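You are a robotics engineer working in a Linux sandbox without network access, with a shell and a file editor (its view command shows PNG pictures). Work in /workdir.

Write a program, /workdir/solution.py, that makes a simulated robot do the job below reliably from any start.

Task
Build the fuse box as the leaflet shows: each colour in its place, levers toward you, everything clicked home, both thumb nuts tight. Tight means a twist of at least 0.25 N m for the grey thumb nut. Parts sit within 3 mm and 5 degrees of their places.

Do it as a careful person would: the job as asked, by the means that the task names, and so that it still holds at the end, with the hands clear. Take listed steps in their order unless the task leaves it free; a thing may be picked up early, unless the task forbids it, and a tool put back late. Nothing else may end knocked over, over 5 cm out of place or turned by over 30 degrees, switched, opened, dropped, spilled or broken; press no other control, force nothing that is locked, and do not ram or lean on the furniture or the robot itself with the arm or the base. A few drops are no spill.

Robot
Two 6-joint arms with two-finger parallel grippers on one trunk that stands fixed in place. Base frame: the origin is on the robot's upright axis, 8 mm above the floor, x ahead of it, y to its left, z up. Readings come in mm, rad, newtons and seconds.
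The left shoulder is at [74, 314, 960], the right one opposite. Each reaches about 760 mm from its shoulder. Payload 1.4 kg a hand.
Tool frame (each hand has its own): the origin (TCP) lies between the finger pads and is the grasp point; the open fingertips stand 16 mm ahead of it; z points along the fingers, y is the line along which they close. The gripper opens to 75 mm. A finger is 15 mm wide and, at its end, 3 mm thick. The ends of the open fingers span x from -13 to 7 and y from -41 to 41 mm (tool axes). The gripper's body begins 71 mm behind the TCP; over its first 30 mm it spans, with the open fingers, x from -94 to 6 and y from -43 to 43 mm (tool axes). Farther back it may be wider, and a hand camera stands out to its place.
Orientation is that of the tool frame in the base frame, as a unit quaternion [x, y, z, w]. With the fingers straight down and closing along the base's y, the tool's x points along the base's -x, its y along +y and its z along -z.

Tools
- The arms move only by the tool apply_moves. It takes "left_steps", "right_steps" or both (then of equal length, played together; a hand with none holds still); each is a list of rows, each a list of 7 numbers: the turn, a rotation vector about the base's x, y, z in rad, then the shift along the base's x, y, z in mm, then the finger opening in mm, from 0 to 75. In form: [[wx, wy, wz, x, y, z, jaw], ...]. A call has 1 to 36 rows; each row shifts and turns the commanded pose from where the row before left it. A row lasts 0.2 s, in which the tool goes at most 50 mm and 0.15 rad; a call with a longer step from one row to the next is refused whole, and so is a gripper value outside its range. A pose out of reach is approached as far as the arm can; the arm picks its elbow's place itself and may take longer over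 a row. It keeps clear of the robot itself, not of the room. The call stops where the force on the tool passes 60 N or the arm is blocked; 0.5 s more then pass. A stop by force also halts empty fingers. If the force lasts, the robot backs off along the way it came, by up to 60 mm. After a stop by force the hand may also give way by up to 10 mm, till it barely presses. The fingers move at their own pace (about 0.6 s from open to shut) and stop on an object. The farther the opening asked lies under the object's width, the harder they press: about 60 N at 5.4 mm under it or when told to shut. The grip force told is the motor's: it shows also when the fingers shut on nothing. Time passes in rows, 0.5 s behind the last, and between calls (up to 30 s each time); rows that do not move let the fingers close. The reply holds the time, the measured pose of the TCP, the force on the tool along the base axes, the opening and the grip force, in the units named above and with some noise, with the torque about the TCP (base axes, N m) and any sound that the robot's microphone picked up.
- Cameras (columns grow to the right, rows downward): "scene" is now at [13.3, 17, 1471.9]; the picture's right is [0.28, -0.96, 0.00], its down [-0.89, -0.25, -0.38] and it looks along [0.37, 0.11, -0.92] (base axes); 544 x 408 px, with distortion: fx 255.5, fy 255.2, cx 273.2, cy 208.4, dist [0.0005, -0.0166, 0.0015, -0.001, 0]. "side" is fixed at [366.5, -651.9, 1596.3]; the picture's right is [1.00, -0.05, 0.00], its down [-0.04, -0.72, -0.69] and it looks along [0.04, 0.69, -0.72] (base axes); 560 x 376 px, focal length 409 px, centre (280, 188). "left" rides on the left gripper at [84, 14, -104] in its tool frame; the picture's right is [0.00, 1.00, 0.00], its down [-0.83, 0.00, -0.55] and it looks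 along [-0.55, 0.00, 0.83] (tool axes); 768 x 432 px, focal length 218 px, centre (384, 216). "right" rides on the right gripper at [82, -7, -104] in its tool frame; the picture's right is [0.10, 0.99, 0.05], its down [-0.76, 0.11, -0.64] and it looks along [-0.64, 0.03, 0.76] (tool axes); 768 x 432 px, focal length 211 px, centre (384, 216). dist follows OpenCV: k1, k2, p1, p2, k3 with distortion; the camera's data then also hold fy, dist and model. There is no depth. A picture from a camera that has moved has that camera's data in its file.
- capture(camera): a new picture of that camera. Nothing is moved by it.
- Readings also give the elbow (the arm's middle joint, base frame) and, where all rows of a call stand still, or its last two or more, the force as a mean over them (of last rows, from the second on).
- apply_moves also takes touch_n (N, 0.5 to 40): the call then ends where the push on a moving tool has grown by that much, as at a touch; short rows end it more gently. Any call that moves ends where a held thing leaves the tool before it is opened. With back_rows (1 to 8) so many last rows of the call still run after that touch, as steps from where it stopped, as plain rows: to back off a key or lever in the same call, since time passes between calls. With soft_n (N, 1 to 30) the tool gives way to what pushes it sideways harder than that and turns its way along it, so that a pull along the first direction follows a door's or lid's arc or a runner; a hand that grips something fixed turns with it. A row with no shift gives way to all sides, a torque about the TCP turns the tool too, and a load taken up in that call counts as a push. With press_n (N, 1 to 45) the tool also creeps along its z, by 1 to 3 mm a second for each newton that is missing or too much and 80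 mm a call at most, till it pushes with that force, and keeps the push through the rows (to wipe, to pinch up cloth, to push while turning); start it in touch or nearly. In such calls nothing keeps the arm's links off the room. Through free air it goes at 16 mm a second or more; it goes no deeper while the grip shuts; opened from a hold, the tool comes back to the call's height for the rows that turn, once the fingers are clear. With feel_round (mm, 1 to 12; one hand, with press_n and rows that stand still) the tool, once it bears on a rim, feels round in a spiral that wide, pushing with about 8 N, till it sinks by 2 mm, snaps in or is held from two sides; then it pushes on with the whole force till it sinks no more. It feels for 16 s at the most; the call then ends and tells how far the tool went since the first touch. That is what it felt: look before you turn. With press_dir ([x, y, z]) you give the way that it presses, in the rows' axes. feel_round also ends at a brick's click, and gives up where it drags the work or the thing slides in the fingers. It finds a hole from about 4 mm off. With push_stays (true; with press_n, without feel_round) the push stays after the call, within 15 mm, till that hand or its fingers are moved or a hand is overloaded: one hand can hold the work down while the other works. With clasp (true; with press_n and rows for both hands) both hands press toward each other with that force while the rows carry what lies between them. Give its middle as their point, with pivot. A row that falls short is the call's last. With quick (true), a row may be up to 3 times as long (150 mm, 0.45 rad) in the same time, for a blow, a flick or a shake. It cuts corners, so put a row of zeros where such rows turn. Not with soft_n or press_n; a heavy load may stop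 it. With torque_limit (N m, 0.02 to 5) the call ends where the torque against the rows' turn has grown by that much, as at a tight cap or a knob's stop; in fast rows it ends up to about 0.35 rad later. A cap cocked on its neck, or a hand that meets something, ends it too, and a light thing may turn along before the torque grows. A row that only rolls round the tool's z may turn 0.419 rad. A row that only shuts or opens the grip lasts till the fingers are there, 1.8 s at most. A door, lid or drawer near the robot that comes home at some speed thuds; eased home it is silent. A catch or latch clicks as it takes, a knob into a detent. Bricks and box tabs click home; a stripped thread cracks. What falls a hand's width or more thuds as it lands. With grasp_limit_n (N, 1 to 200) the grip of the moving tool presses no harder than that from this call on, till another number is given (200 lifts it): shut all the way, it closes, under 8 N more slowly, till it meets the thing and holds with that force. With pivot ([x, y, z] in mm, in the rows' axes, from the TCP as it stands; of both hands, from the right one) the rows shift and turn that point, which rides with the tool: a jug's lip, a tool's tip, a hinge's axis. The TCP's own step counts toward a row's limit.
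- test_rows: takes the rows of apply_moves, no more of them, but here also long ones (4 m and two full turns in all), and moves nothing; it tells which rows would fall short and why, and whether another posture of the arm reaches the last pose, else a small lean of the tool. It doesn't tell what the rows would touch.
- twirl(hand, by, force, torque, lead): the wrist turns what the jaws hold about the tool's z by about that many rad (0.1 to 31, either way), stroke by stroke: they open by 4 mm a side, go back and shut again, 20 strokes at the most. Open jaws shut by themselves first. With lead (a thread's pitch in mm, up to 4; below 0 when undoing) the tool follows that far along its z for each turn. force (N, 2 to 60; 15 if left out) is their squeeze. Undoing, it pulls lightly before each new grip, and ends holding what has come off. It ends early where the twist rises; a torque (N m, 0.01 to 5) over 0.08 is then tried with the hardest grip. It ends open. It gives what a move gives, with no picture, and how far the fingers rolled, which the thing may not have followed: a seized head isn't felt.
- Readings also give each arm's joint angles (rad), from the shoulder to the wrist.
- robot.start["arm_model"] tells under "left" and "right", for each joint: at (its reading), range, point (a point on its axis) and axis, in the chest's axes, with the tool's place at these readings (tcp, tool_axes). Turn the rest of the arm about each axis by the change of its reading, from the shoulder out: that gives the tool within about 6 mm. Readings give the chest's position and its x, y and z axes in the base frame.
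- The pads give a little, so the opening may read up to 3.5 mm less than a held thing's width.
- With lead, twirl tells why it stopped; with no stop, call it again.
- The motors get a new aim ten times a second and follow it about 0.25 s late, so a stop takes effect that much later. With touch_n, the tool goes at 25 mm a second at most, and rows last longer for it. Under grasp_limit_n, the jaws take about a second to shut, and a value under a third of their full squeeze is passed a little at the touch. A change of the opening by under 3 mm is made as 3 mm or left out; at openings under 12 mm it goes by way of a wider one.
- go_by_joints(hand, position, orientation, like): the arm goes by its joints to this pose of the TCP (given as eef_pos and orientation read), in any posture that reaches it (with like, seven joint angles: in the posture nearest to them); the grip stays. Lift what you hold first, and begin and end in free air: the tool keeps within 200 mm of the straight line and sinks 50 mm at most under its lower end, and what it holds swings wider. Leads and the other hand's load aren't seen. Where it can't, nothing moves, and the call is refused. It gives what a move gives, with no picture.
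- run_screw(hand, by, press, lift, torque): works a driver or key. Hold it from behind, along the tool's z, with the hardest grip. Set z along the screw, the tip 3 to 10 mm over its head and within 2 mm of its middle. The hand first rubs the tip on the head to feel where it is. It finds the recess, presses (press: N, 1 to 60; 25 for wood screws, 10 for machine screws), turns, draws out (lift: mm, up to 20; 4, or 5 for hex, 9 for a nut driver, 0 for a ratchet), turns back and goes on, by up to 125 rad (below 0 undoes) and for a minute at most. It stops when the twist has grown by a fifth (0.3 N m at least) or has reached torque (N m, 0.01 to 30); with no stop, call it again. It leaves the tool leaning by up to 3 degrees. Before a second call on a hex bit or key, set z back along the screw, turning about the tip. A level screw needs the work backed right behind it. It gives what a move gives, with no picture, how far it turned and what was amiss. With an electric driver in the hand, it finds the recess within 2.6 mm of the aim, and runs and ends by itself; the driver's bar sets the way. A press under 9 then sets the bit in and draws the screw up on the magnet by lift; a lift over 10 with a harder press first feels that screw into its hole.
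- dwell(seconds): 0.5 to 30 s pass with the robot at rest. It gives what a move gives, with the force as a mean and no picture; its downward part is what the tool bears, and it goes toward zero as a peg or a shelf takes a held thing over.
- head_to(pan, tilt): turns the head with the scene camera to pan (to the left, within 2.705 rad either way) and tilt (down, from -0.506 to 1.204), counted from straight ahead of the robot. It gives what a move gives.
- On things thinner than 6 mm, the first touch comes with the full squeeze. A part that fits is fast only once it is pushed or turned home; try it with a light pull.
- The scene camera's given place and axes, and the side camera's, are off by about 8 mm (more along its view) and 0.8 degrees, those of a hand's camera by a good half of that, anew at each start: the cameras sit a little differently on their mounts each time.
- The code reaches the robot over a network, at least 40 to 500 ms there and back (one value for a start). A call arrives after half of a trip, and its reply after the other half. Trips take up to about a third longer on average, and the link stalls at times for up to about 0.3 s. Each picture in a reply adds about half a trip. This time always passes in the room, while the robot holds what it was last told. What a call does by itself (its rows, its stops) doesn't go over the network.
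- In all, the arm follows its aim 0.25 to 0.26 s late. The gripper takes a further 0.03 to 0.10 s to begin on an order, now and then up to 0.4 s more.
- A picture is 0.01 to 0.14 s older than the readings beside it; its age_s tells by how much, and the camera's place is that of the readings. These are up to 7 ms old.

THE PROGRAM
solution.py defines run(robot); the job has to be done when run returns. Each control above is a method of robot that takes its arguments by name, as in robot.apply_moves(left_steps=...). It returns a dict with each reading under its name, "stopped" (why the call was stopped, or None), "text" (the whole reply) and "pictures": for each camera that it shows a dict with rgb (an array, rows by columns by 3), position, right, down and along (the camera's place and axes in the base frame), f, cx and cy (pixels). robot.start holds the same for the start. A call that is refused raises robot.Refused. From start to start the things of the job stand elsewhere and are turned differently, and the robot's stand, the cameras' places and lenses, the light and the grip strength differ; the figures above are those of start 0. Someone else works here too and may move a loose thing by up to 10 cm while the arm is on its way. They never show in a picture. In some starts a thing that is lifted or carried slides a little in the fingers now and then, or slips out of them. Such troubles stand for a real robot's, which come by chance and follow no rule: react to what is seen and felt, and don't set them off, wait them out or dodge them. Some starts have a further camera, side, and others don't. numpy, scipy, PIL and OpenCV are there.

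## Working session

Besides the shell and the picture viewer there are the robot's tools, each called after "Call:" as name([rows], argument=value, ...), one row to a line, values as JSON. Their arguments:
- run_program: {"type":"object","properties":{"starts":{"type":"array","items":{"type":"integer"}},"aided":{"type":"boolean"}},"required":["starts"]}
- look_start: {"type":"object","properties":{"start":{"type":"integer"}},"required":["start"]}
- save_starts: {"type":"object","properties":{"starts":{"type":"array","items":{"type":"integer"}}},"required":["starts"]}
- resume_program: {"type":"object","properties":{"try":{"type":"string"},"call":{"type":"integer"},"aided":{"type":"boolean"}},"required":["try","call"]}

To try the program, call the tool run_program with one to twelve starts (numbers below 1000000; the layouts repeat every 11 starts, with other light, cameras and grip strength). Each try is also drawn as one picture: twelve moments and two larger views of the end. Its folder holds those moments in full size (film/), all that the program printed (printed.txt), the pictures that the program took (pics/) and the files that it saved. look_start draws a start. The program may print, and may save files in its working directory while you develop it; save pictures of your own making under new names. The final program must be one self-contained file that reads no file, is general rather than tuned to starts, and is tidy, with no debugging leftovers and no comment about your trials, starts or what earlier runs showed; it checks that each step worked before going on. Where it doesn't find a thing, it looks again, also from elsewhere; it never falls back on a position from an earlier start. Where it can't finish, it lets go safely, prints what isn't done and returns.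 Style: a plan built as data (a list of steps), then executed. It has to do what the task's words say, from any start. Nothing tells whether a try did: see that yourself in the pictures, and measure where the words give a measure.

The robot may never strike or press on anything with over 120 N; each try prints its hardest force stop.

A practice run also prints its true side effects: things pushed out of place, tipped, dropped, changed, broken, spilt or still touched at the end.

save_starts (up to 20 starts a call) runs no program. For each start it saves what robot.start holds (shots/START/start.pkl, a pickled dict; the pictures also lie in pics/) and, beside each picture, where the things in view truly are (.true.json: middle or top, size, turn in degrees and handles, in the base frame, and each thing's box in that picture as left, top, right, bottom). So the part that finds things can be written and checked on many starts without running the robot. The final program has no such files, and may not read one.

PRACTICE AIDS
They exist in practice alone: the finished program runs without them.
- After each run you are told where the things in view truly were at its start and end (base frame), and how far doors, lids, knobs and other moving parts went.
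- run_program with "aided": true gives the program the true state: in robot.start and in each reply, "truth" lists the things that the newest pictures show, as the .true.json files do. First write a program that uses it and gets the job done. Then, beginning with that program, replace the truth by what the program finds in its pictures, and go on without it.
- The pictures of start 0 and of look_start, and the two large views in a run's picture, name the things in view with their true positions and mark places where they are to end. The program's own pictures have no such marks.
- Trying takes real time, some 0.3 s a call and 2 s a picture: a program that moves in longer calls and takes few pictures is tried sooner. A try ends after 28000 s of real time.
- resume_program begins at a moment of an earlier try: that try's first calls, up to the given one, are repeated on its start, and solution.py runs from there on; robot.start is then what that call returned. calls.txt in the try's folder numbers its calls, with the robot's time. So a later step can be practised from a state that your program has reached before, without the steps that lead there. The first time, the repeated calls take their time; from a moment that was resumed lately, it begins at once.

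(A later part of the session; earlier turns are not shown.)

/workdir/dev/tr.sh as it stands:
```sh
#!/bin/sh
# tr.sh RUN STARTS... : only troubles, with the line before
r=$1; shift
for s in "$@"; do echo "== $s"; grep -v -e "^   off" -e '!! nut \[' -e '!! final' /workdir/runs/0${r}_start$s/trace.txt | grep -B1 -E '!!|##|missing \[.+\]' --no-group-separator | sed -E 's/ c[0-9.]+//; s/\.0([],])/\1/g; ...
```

Call:
run_program(starts=[80,84,85,81,76,77,78], aided=true)

```text
start 80: the program ran to its end; ended at 5877 s after 2334 calls; force stops 0; side effects: fb cover on the floor; picture: runs/030_start80/film.png
truly, at the start (base frame, mm): cable grommet middle [361.0, -408.0, 751.0], turned -108.0 degrees; cable grommet middle [482.0, -541.0, 743.0], turned 160.0 degrees; brown comb busbar middle [634.0, -120.0, 757.0], turned -100.0 degrees; blue comb busbar middle [657.0, -143.0, 746.0], turned 80.0 degrees; fuse box cover middle [555.0, -375.0, 771.0], turned 79.0 degrees; green earth bar middle [374.0, -330.0, 749.0], turned 168.0 degrees; residual current switch middle [740.0, 267.0, 760.0], turned 111.0 degrees; twenty amp breaker middle [592.0, 111.0, 777.0], turned -88.0 degrees; sixteen amp breaker middle [502.0, 209.0, 777.0], turned 97.0 degrees; ten amp breaker middle [510.0, 291.0, 776.0], turned -107.0 degrees; sixteen amp breaker middle [499.0, 175.0, 777.0], turned -86.0 degrees; twenty amp breaker middle [598.0, 161.0, 777.0], turned 68.0 degrees; ten amp breaker middle [503.0, 136.0, 776.0], turned -80.0 degrees; sixteen amp breaker middle [482.0, 60.0, 777.0], turned -112.0 degrees; two amp breaker middle [609.0, 55.0, 776.0], turned -69.0 degrees; night rate contactor middle [616.0, 221.0, 775.0], turned 98.0 degrees
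truly, at the end (base frame, mm): cable grommet middle [608.0, -24.0, 759.0], turned -94.0 degrees; cable grommet middle [601.0, -108.0, 759.0], turned -93.0 degrees; brown comb busbar middle [489.0, -58.0, 796.0], turned -94.0 degrees; blue comb busbar middle [564.0, -63.0, 796.0], turned 86.0 degrees; fuse box cover middle [724.0, -1562.0, 23.0], turned 85.0 degrees; green earth bar middle [467.0, -56.0, 769.0], turned 86.0 degrees; residual current switch middle [532.0, 16.0, 787.0], turned -95.0 degrees; twenty amp breaker middle [525.0, -77.0, 787.0], turned -94.0 degrees; sixteen amp breaker middle [523.0, -111.0, 786.0], turned -94.0 degrees; ten amp breaker middle [528.0, -43.0, 786.0], turned -95.0 degrees; sixteen amp breaker middle [526.0, -60.0, 786.0], turned -94.0 degrees; twenty amp breaker middle [530.0, -10.0, 787.0], turned -95.0 degrees; ten amp breaker middle [524.0, -94.0, 786.0], turned -94.0 degrees; sixteen amp breaker middle [529.0, -27.0, 786.0], turned -95.0 degrees; two amp breaker middle [522.0, -128.0, 785.0], turned -94.0 degrees; night rate contactor middle [521.0, -144.0, 785.0], turned -94.0 degrees
failed cover 2332
calls 2335 cpu 1105

start 84: the program ran to its end; ended at 3599 s after 1656 calls; force stops 0; side effects: none; picture: runs/030_start84/film.png
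truly, at the start (base frame, mm): cable grommet middle [393.0, -257.0, 753.0], turned -164.0 degrees; cable grommet middle [483.0, -413.0, 745.0], turned 161.0 degrees; brown comb busbar middle [599.0, 19.0, 758.0], turned -88.0 degrees; blue comb busbar middle [699.0, -107.0, 739.0], turned 93.0 degrees; fuse box cover middle [582.0, -243.0, 773.0], turned 95.0 degrees; green earth bar middle [384.0, -212.0, 750.0], turned 44.0 degrees; residual current switch middle [609.0, 402.0, 761.0], turned 106.0 degrees; twenty amp breaker middle [406.0, 241.0, 779.0], turned 79.0 degrees; sixteen amp breaker middle [399.0, 332.0, 778.0], turned 107.0 degrees; ten amp breaker middle [416.0, 380.0, 778.0], turned 107.0 degrees; sixteen amp breaker middle [533.0, 232.0, 778.0], turned -88.0 degrees; twenty amp breaker middle [408.0, 278.0, 779.0], turned -88.0 degrees; ten amp breaker middle [412.0, 168.0, 778.0], turned -93.0 degrees; sixteen amp breaker middle [534.0, 266.0, 778.0], turned 90.0 degrees; two amp breaker middle [509.0, 190.0, 777.0], turned -71.0 degrees; night rate contactor middle [527.0, 329.0, 777.0], turned -72.0 degrees
truly, at the end (base frame, mm): cable grommet middle [554.0, -25.0, 760.0], turned -88.0 degrees; cable grommet middle [551.0, 59.0, 760.0], turned 92.0 degrees; brown comb busbar middle [439.0, 13.0, 797.0], turned -88.0 degrees; blue comb busbar middle [513.0, 15.0, 797.0], turned 92.0 degrees; fuse box cover middle [477.0, 16.0, 797.0], turned -88.0 degrees; green earth bar middle [417.0, 13.0, 771.0], turned 92.0 degrees; residual current switch middle [474.0, 90.0, 789.0], turned -88.0 degrees; twenty amp breaker middle [476.0, -2.0, 788.0], turned -88.0 degrees; sixteen amp breaker middle [477.0, -36.0, 788.0], turned -88.0 degrees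; ten amp breaker middle [477.0, -19.0, 787.0], turned -88.0 degrees; sixteen amp breaker middle [475.0, 48.0, 788.0], turned -88.0 degrees; twenty amp breaker middle [474.0, 64.0, 788.0], turned -88.0 degrees; ten amp breaker middle [475.0, 31.0, 787.0], turned -88.0 degrees; sixteen amp breaker middle [476.0, 14.0, 788.0], turned -88.0 degrees; two amp breaker middle [478.0, -53.0, 787.0], turned -89.0 degrees; night rate contactor middle [478.0, -69.0, 786.0], turned -88.0 degrees
calls 1657 cpu 576

start 85: the program ran to its end; ended at 2219 s after 1231 calls; force stops 0; side effects: none; picture: runs/030_start85/film.png
truly, at the start (base frame, mm): cable grommet middle [409.0, -84.0, 762.0], turned -88.0 degrees; cable grommet middle [382.0, -140.0, 759.0], turned 177.0 degrees; brown comb busbar middle [595.0, 280.0, 763.0], turned -97.0 degrees; blue comb busbar middle [644.0, 245.0, 768.0], turned -84.0 degrees; fuse box cover middle [601.0, -93.0, 783.0], turned -86.0 degrees; green earth bar middle [397.0, 6.0, 759.0], turned -89.0 degrees; residual current switch middle [462.0, 648.0, 771.0], turned 119.0 degrees; twenty amp breaker middle [514.0, 451.0, 789.0], turned -73.0 degrees; sixteen amp breaker middle [388.0, 408.0, 789.0], turned -92.0 degrees; ten amp breaker middle [360.0, 593.0, 788.0], turned -102.0 degrees; sixteen amp breaker middle [385.0, 495.0, 789.0], turned -100.0 degrees; twenty amp breaker middle [486.0, 503.0, 789.0], turned -84.0 degrees; ten amp breaker middle [376.0, 447.0, 788.0], turned 96.0 degrees; sixteen amp breaker middle [365.0, 544.0, 789.0], turned -80.0 degrees; two amp breaker middle [518.0, 398.0, 788.0], turned 109.0 degrees; night rate contactor middle [499.0, 556.0, 787.0], turned -89.0 degrees
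truly, at the end (base frame, mm): cable grommet middle [539.0, 284.0, 770.0], turned -84.0 degrees; cable grommet middle [549.0, 195.0, 770.0], turned 96.0 degrees; brown comb busbar middle [423.0, 228.0, 809.0], turned -84.0 degrees; blue comb busbar middle [502.0, 236.0, 809.0], turned 96.0 degrees; fuse box cover middle [463.0, 231.0, 808.0], turned -84.0 degrees; green earth bar middle [401.0, 225.0, 781.0], turned 96.0 degrees; residual current switch middle [454.0, 310.0, 799.0], turned -84.0 degrees; twenty amp breaker middle [457.0, 284.0, 799.0], turned -84.0 degrees; sixteen amp breaker middle [459.0, 266.0, 799.0], turned -84.0 degrees; ten amp breaker middle [466.0, 196.0, 798.0], turned -84.0 degrees; sixteen amp breaker middle [468.0, 178.0, 799.0], turned -84.0 degrees; twenty amp breaker middle [464.0, 214.0, 799.0], turned -84.0 degrees; ten amp breaker middle [461.0, 249.0, 798.0], turned -84.0 degrees; sixteen amp breaker middle [463.0, 231.0, 799.0], turned -84.0 degrees; two amp breaker middle [470.0, 161.0, 798.0], turned -84.0 degrees; night rate contactor middle [472.0, 143.0, 797.0], turned -84.0 degrees
calls 1232 cpu 252

start 81: the program ran to its end; ended at 2973 s after 1797 calls; force stops 0; side effects: none; picture: runs/030_start81/film.png
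truly, at the start (base frame, mm): cable grommet middle [471.0, -320.0, 762.0], turned 45.0 degrees; cable grommet middle [336.0, -155.0, 753.0], turned -12.0 degrees; brown comb busbar middle [644.0, 41.0, 767.0], turned -82.0 degrees; blue comb busbar middle [693.0, 48.0, 767.0], turned -82.0 degrees; fuse box cover middle [655.0, -222.0, 782.0], turned 104.0 degrees; green earth bar middle [483.0, -197.0, 761.0], turned 83.0 degrees; residual current switch middle [647.0, 361.0, 770.0], turned 117.0 degrees; twenty amp breaker middle [536.0, 300.0, 788.0], turned 72.0 degrees; sixteen amp breaker middle [436.0, 228.0, 788.0], turned -65.0 degrees; ten amp breaker middle [538.0, 208.0, 787.0], turned -85.0 degrees; sixteen amp breaker middle [439.0, 174.0, 788.0], turned 111.0 degrees; twenty amp breaker middle [397.0, 378.0, 788.0], turned -17.0 degrees; ten amp breaker middle [412.0, 291.0, 787.0], turned 138.0 degrees; sixteen amp breaker middle [556.0, 242.0, 788.0], turned 88.0 degrees; two amp breaker middle [508.0, 347.0, 787.0], turned -92.0 degrees; night rate contactor middle [534.0, 417.0, 762.0], turned 150.0 degrees
truly, at the end (base frame, mm): cable grommet middle [598.0, -12.0, 769.0], turned 96.0 degrees; cable grommet middle [590.0, 73.0, 769.0], turned 96.0 degrees; brown comb busbar middle [477.0, 18.0, 807.0], turned -85.0 degrees; blue comb busbar middle [554.0, 26.0, 807.0], turned -85.0 degrees; fuse box cover middle [517.0, 24.0, 807.0], turned -84.0 degrees; green earth bar middle [456.0, 17.0, 780.0], turned 95.0 degrees; residual current switch middle [508.0, 99.0, 798.0], turned -85.0 degrees; twenty amp breaker middle [517.0, 6.0, 798.0], turned -83.0 degrees; sixteen amp breaker middle [512.0, 57.0, 797.0], turned -84.0 degrees;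 ten amp breaker middle [514.0, 40.0, 797.0], turned -84.0 degrees; sixteen amp breaker middle [516.0, 23.0, 797.0], turned -84.0 degrees; twenty amp breaker middle [511.0, 74.0, 798.0], turned -84.0 degrees; ten amp breaker middle [519.0, -11.0, 797.0], turned -84.0 degrees; sixteen amp breaker middle [521.0, -28.0, 797.0], turned -84.0 degrees; two amp breaker middle [522.0, -45.0, 796.0], turned -85.0 degrees; night rate contactor middle [524.0, -63.0, 796.0], turned -84.0 degrees
calls 1798 cpu 332

start 76: the program ran to its end; ended at 3145 s after 1533 calls; force stops 0; side effects: none; picture: runs/030_start76/film.png
truly, at the start (base frame, mm): cable grommet middle [419.0, -306.0, 756.0], turned -95.0 degrees; cable grommet middle [392.0, -174.0, 753.0], turned -148.0 degrees; brown comb busbar middle [634.0, 53.0, 757.0], turned 78.0 degrees; blue comb busbar middle [686.0, 35.0, 761.0], turned -87.0 degrees; fuse box cover middle [628.0, -257.0, 777.0], turned 93.0 degrees; green earth bar middle [440.0, -174.0, 755.0], turned -76.0 degrees; residual current switch middle [634.0, 414.0, 765.0], turned -96.0 degrees; twenty amp breaker middle [411.0, 396.0, 783.0], turned -89.0 degrees; sixteen amp breaker middle [526.0, 360.0, 783.0], turned 72.0 degrees; ten amp breaker middle [427.0, 313.0, 782.0], turned -97.0 degrees; sixteen amp breaker middle [565.0, 247.0, 783.0], turned -69.0 degrees; twenty amp breaker middle [565.0, 308.0, 783.0], turned -72.0 degrees; ten amp breaker middle [413.0, 361.0, 782.0], turned 89.0 degrees; sixteen amp breaker middle [553.0, 197.0, 783.0], turned -97.0 degrees; two amp breaker middle [428.0, 253.0, 782.0], turned 93.0 degrees; night rate contactor middle [446.0, 204.0, 781.0], turned -57.0 degrees
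truly, at the end (base frame, mm): cable grommet middle [585.0, -13.0, 764.0], turned -87.0 degrees; cable grommet middle [580.0, 76.0, 764.0], turned -87.0 degrees; brown comb busbar middle [641.0, 51.0, 750.0], turned 67.0 degrees; blue comb busbar middle [541.0, 29.0, 803.0], turned -87.0 degrees; fuse box cover middle [502.0, 27.0, 803.0], turned -87.0 degrees; green earth bar middle [438.0, 24.0, 775.0], turned -87.0 degrees; residual current switch middle [496.0, 107.0, 794.0], turned -86.0 degrees; twenty amp breaker middle [502.0, 9.0, 793.0], turned -86.0 degrees; sixteen amp breaker middle [499.0, 63.0, 793.0], turned -86.0 degrees; ten amp breaker middle [503.0, -9.0, 792.0], turned -86.0 degrees; sixteen amp breaker middle [501.0, 27.0, 793.0], turned -86.0 degrees; twenty amp breaker middle [498.0, 81.0, 793.0], turned -86.0 degrees; ten amp breaker middle [500.0, 45.0, 792.0], turned -86.0 degrees; sixteen amp breaker middle [504.0, -26.0, 793.0], turned -86.0 degrees; two amp breaker middle [505.0, -44.0, 792.0], turned -87.0 degrees; night rate contactor middle [506.0, -62.0, 791.0], turned -86.0 degrees
failed brown busbar 989
calls 1534 cpu 458

start 77: the program ran to its end; ended at 2654 s after 1500 calls; force stops 0; side effects: none; picture: runs/030_start77/film.png
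truly, at the start (base frame, mm): cable grommet middle [435.0, -151.0, 750.0], turned 117.0 degrees; cable grommet middle [461.0, -268.0, 741.0], turned -26.0 degrees; brown comb busbar middle [597.0, 217.0, 753.0], turned 118.0 degrees; blue comb busbar middle [588.0, 359.0, 744.0], turned 92.0 degrees; fuse box cover middle [619.0, -77.0, 770.0], turned 101.0 degrees; green earth bar middle [427.0, -87.0, 747.0], turned 10.0 degrees; residual current switch middle [570.0, 560.0, 758.0], turned 60.0 degrees; twenty amp breaker middle [334.0, 526.0, 776.0], turned 100.0 degrees; sixteen amp breaker middle [385.0, 324.0, 776.0], turned 95.0 degrees; ten amp breaker middle [444.0, 520.0, 776.0], turned -90.0 degrees; sixteen amp breaker middle [354.0, 379.0, 776.0], turned -81.0 degrees; twenty amp breaker middle [457.0, 445.0, 776.0], turned -77.0 degrees; ten amp breaker middle [330.0, 482.0, 776.0], turned 88.0 degrees; sixteen amp breaker middle [469.0, 375.0, 776.0], turned 102.0 degrees; two amp breaker middle [450.0, 410.0, 775.0], turned -73.0 degrees; night rate contactor middle [352.0, 430.0, 775.0], turned 106.0 degrees
truly, at the end (base frame, mm): cable grommet middle [557.0, 163.0, 757.0], turned -77.0 degrees; cable grommet middle [537.0, 248.0, 757.0], turned -77.0 degrees; brown comb busbar middle [431.0, 180.0, 796.0], turned -77.0 degrees; blue comb busbar middle [508.0, 197.0, 796.0], turned 102.0 degrees; fuse box cover middle [469.0, 189.0, 796.0], turned -77.0 degrees; green earth bar middle [409.0, 175.0, 768.0], turned 103.0 degrees; residual current switch middle [452.0, 265.0, 787.0], turned -78.0 degrees; twenty amp breaker middle [458.0, 239.0, 786.0], turned -78.0 degrees; sixteen amp breaker middle [469.0, 188.0, 786.0], turned -78.0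 degrees; ten amp breaker middle [477.0, 154.0, 785.0], turned -78.0 degrees; sixteen amp breaker middle [461.0, 222.0, 786.0], turned -78.0 degrees; twenty amp breaker middle [473.0, 171.0, 786.0], turned -78.0 degrees; ten amp breaker middle [465.0, 205.0, 785.0], turned -78.0 degrees; sixteen amp breaker middle [480.0, 137.0, 786.0], turned -77.0 degrees; two amp breaker middle [484.0, 120.0, 785.0], turned -78.0 degrees; night rate contactor middle [488.0, 103.0, 784.0], turned -77.0 degrees
calls 1501 cpu 334

start 78: the program ran to its end; ended at 3061 s after 1423 calls; force stops 0; side effects: none; picture: runs/030_start78/film.png
truly, at the start (base frame, mm): cable grommet middle [428.0, -105.0, 751.0], turned 107.0 degrees; cable grommet middle [538.0, -176.0, 751.0], turned -116.0 degrees; brown comb busbar middle [645.0, 428.0, 736.0], turned 101.0 degrees; blue comb busbar middle [648.0, 246.0, 757.0], turned 104.0 degrees; fuse box cover middle [624.0, -45.0, 772.0], turned 97.0 degrees; green earth bar middle [417.0, 7.0, 750.0], turned -86.0 degrees; residual current switch middle [491.0, 668.0, 760.0], turned 128.0 degrees; twenty amp breaker middle [361.0, 394.0, 778.0], turned 109.0 degrees; sixteen amp breaker middle [465.0, 421.0, 778.0], turned -61.0 degrees; ten amp breaker middle [461.0, 466.0, 777.0], turned 107.0 degrees; sixteen amp breaker middle [348.0, 498.0, 778.0], turned -97.0 degrees; twenty amp breaker middle [485.0, 513.0, 778.0], turned 98.0 degrees; ten amp breaker middle [464.0, 554.0, 777.0], turned 108.0 degrees; sixteen amp breaker middle [357.0, 449.0, 778.0], turned -80.0 degrees; two amp breaker middle [345.0, 584.0, 777.0], turned 47.0 degrees; night rate contactor middle [280.0, 528.0, 749.0], turned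 -170.0 degrees
truly, at the end (base frame, mm): cable grommet middle [530.0, 294.0, 759.0], turned 99.0 degrees; cable grommet middle [545.0, 205.0, 759.0], turned 99.0 degrees; brown comb busbar middle [416.0, 230.0, 799.0], turned -81.0 degrees; blue comb busbar middle [496.0, 243.0, 799.0], turned 99.0 degrees; fuse box cover middle [457.0, 237.0, 798.0], turned -81.0 degrees; green earth bar middle [395.0, 226.0, 770.0], turned -81.0 degrees; residual current switch middle [443.0, 316.0, 789.0], turned -82.0 degrees; twenty amp breaker middle [448.0, 289.0, 789.0], turned -81.0 degrees; sixteen amp breaker middle [456.0, 236.0, 788.0], turned -81.0 degrees; ten amp breaker middle [454.0, 254.0, 787.0], turned -81.0 degrees; sixteen amp breaker middle [465.0, 183.0, 788.0], turned -81.0 degrees; twenty amp breaker middle [459.0, 219.0, 788.0], turned -81.0 degrees; ten amp breaker middle [462.0, 201.0, 787.0], turned -81.0 degrees; sixteen amp breaker middle [451.0, 272.0, 788.0], turned -81.0 degrees; two amp breaker middle [468.0, 166.0, 787.0], turned -80.0 degrees; night rate contactor middle [471.0, 148.0, 786.0], turned -81.0 degrees
calls 1424 cpu 362
```

```bash
cd /workdir; N=60 W=120 dev/tr.sh 30 80 84 85 81 76 77 78; grep -h "resurvey at" runs/030_*/trace.txt
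```

```text
== 80
[1010] cover pick r at[-111,-12,51] yx z[0,-0.5,-0.9] sk0 lean30
[1019] !! stopped in row 4 (right hand): the held thing left the tool
[1019] !! cover has slipped out
[1019] blue busbar drag r from[18,156,-0] by[200,0,0] at[68,4,2] lean30
[1022] !! blue busbar is not as it seemed
[1022] blue busbar drag r from[-7,157,-1] by[200,0,0] at[63,5,3] lean27
[1025] !! blue busbar is not where it was
[1033] blue busbar drag r from[-30,153,3] by[200,0,0] at[62,5,3] lean23
[1042] !! blue busbar is not where it was
[1069] blue busbar drag r from[-25,153,1] by[200,0,0] at[62,5,3] lean23
[1073] !! blue busbar is not as it seemed
[1073] blue busbar drag r from[-13,158,-0] by[200,-0,0] at[63,5,3] lean27
[1083] !! blue busbar is not where it was
[1183] blue busbar hand_over r at[0,0,10] yy z[0.3,0,-1] sk0.0 lean42
[1187] !! blue busbar is not as it seemed
[1187] blue busbar hand_over r at[0,0,10] yy z[0.3,0,-1] sk0.0 lean42
[1190] !! blue busbar has slid in the fingers
[1190] blue busbar hand_over r at[0,0,10] yy z[0.3,0,-1] sk0.0 lean52
[1212] !! fingers shut to 0.0 mm, not 5.4 mm
[1266] blue busbar pick l at[-67,-7,2] yz z[0.5,0.9,0] sk0 lean30
[1269] !! blue busbar is not where it was
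[1296] blue busbar hand_over r at[0,0,10] yy z[0.7,0,-0.7] sk0.0 lean58
[1297] !! stopped in row 7 (left hand): the held thing left the tool
[1297] !! blue busbar has slipped out
[1342] blue busbar fit
[1417] !! it is not in sight
[1463] !! it is not in sight
[1509] !! it is not in sight
[1555] !! it is not in sight
[1601] !! it is not in sight
[1647] !! it is not in sight
[1693] !! it is not in sight
[1739] !! it is not in sight
[1785] !! it is not in sight
[1831] !! it is not in sight
[1918] !! it is not in sight
[1964] !! it is not in sight
[2010] !! it is not in sight
[2056] !! it is not in sight
[2102] !! it is not in sight
[2148] !! it is not in sight
[2194] !! it is not in sight
[2240] !! it is not in sight
[2286] !! it is not in sight
[2332] !! it is not in sight
## failed cover 2332
## calls 2335 cpu 1105
== 84
[193] switch pick l at[11,0,51] yy z[-0.8,0,-0.6] sk0 lean38
[204] !! fingers do not get round the switch
[813] blue busbar drag l from[-496,227,-8] by[0,-140,0] at[-4,5,11] lean36
[823] !! blue busbar is not where it was
[849] blue busbar pick l at[50,-4,2] yz z[0,1,0] sk0 lean0
[851] !! blue busbar is not where it was
[896] !! it is not in sight
[942] !! it is not in sight
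[988] !! it is not in sight
[1034] !! it is not in sight
[1080] !! it is not in sight
[1126] !! it is not in sight
[1492] nut fit
## calls 1657 cpu 576
== 85
[1078] nut fit
## calls 1232 cpu 252
== 81
[674] green fit
[699] !! left arm fell short
[699] green fit
[725] !! left arm fell short
[725] green fit
[754] !! left arm fell short
[754] green fit
[793] !! left arm fell short
[793] green fit
[824] !! left arm fell short
[824] green fit
[852] !! left arm fell short
[852] green fit
[880] !! left arm fell short
[880] green fit
[908] !! left arm fell short
[908] green fit
[938] !! left arm fell short
[938] green fit
[968] !! left arm fell short
[1022] green pick r at[7,0,52] yy z[-0.7,0,-0.7] sk0 lean45
[1030] !! fingers do not get round the green
[1030] green pick r at[5,0,52] yy z[-0.7,0,-0.7] sk0 lean45
[1038] !! fingers do not get round the green
[1224] blue busbar pick l at[-46,0,12] yy z[0.7,0,-0.7] sk27 lean45
[1238] !! fingers shut to 8.6 mm, not 5.5 mm
[1636] nut fit
## calls 1798 cpu 332
== 76
[314] red fit
[315] !! stopped in row 5 (left hand): the held thing left the tool
[315] !! red has slipped out
[420] yellow fit
[422] !! yellow has slid in the fingers
[801] brown busbar pick l at[0,0,10] yy z[0.3,0,-1] sk20 lean16
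[804] !! brown busbar is not where it was
[812] !! no way to bring it is found
[820] !! no way to bring it is found
[828] !! no way to bring it is found
[836] !! no way to bring it is found
[844] !! no way to bring it is found
[852] !! no way to bring it is found
[860] !! no way to bring it is found
[868] !! no way to bring it is found
[876] !! no way to bring it is found
[917] !! no way to bring it is found
[925] !! no way to bring it is found
[933] !! no way to bring it is found
[941] !! no way to bring it is found
[949] !! no way to bring it is found
[957] !! no way to bring it is found
[965] !! no way to bring it is found
[973] !! no way to bring it is found
[981] !! no way to bring it is found
[989] !! no way to bring it is found
## failed brown busbar 989
[989] blue busbar pick l at[-48,0,10] yy z[0.3,0,-1] sk27 lean15
[1004] !! fingers do not get round the blue busbar
[1340] nut fit
## calls 1534 cpu 458
== 77
[42] grommet pick l at[-4,0,14] yy z[0.5,0,-0.9] sk0 lean30
[44] !! grommet is not where it was
[44] grommet pick r at[0,0,8] yy z[0,0,-1] sk0 lean1
[47] !! grommet is not where it was
[759] brown busbar pick l at[0,0,10] yy z[0.3,0,-1] sk6 lean14
[761] !! brown busbar is not where it was
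[988] nut lay [310,180]
[990] !! nut has slid in the fingers
[1319] nut fit
## calls 1501 cpu 334
== 78
[787] brown busbar drag l from[-522,230,-8] by[0,-140,0] at[17,5,4] lean53
[797] !! brown busbar is not where it was
[805] brown busbar drag l from[-518,227,-6] by[0,-140,0] at[17,5,4] lean53
[815] !! brown busbar is not where it was
[833] brown busbar pick l at[-71,-5,2] yz z[0.3,1,0] sk0 lean15
[836] !! brown busbar is not where it was
[1287] nut fit
## calls 1424 cpu 362
resurvey at 2
resurvey at 15
resurvey at 12
resurvey at 7
resurvey at 19
resurvey at 4
resurvey at 2
```

```bash
cd /workdir && awk -F'[][]' '$2>=935 && $2<=1025' runs/030_start80/trace.txt | cut -c1-200; ./q "L=loadlog(30,80); calls(L,1009,1021)" | cut -c1-220
```

```text
[964] brown busbar pick c9.6 r at[-23,0,9] yy z[0.3,0.0,-1.0] sk-20 lean15
[983] brown busbar fit c0.0
[1010] cover pick c4.6 r at[-111,-12,51] yx z[0.0,-0.5,-0.9] sk0 lean30
[1019] !! blue busbar: stopped in row 4 (right hand): the held thing left the tool
[1019] !! blue busbar: the cover has slipped out
[1019] blue busbar drag c18.4 r from[18.0,156.0,-0.0] by[200.0,0.0,0.0] at[68.0,4.0,2.0] lean30
[1022] !! blue busbar: the blue busbar is not as it seemed
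[1022] blue busbar drag c18.8 r from[-7.0,157.0,-1.0] by[200.0,0.0,0.0] at[63.0,5.0,3.0] lean27
[1025] !! blue busbar: the blue busbar is not where it was
1009 cap r  base 0.39
1010 r 19 [65.4, -365.2, -16.6]  -> [543.3, -482.8, 822.7] F [0, 0, 1] w 19.5 
1011 cap r  base 0.44
1012 r 2 [-0.3, 1.0, -6.8]  -> [542.8, -482.1, 815.6] F [-1, -1, 1] w 19.5 
1013 cap r  base 0.35
1014 r 4 [-0.0, 0.0, -18.0]  -> [543.3, -481.9, 797.6] F [0, 0, 1] w 19.5 
1015 cap r  base 0.00
1016 r 2 [0.0, 0.0, 0.0] {'grasp_limit_n': 200} -> [543.2, -481.7, 797.5] F [1, -1, 1] w 11.0 
1017 r 3 [0.0, -0.0, 3.0]  -> [543.4, -481.7, 798.1] F [-2, 0, -2] w 11.0 
1018 r 4 [0.1, -0.0, 24.0]  -> [543.3, -483.4, 822.1] F [2, -1, 1] w 0.0 stopped in row 4 (right hand): the held thing left the tool; the commanded pose is now the measured one
1019 r 2 [0.0, 0.0, 0.0]  -> [543.3, -483.4, 822.1] F [1, 0, 0] w 0.0 
1020 r 12 [95.7, 272.1, -48.5]  -> [659.7, -222.8, 789.7] F [-4, -8, 14] w 0.0 
1021 cap r  base 0.02
```

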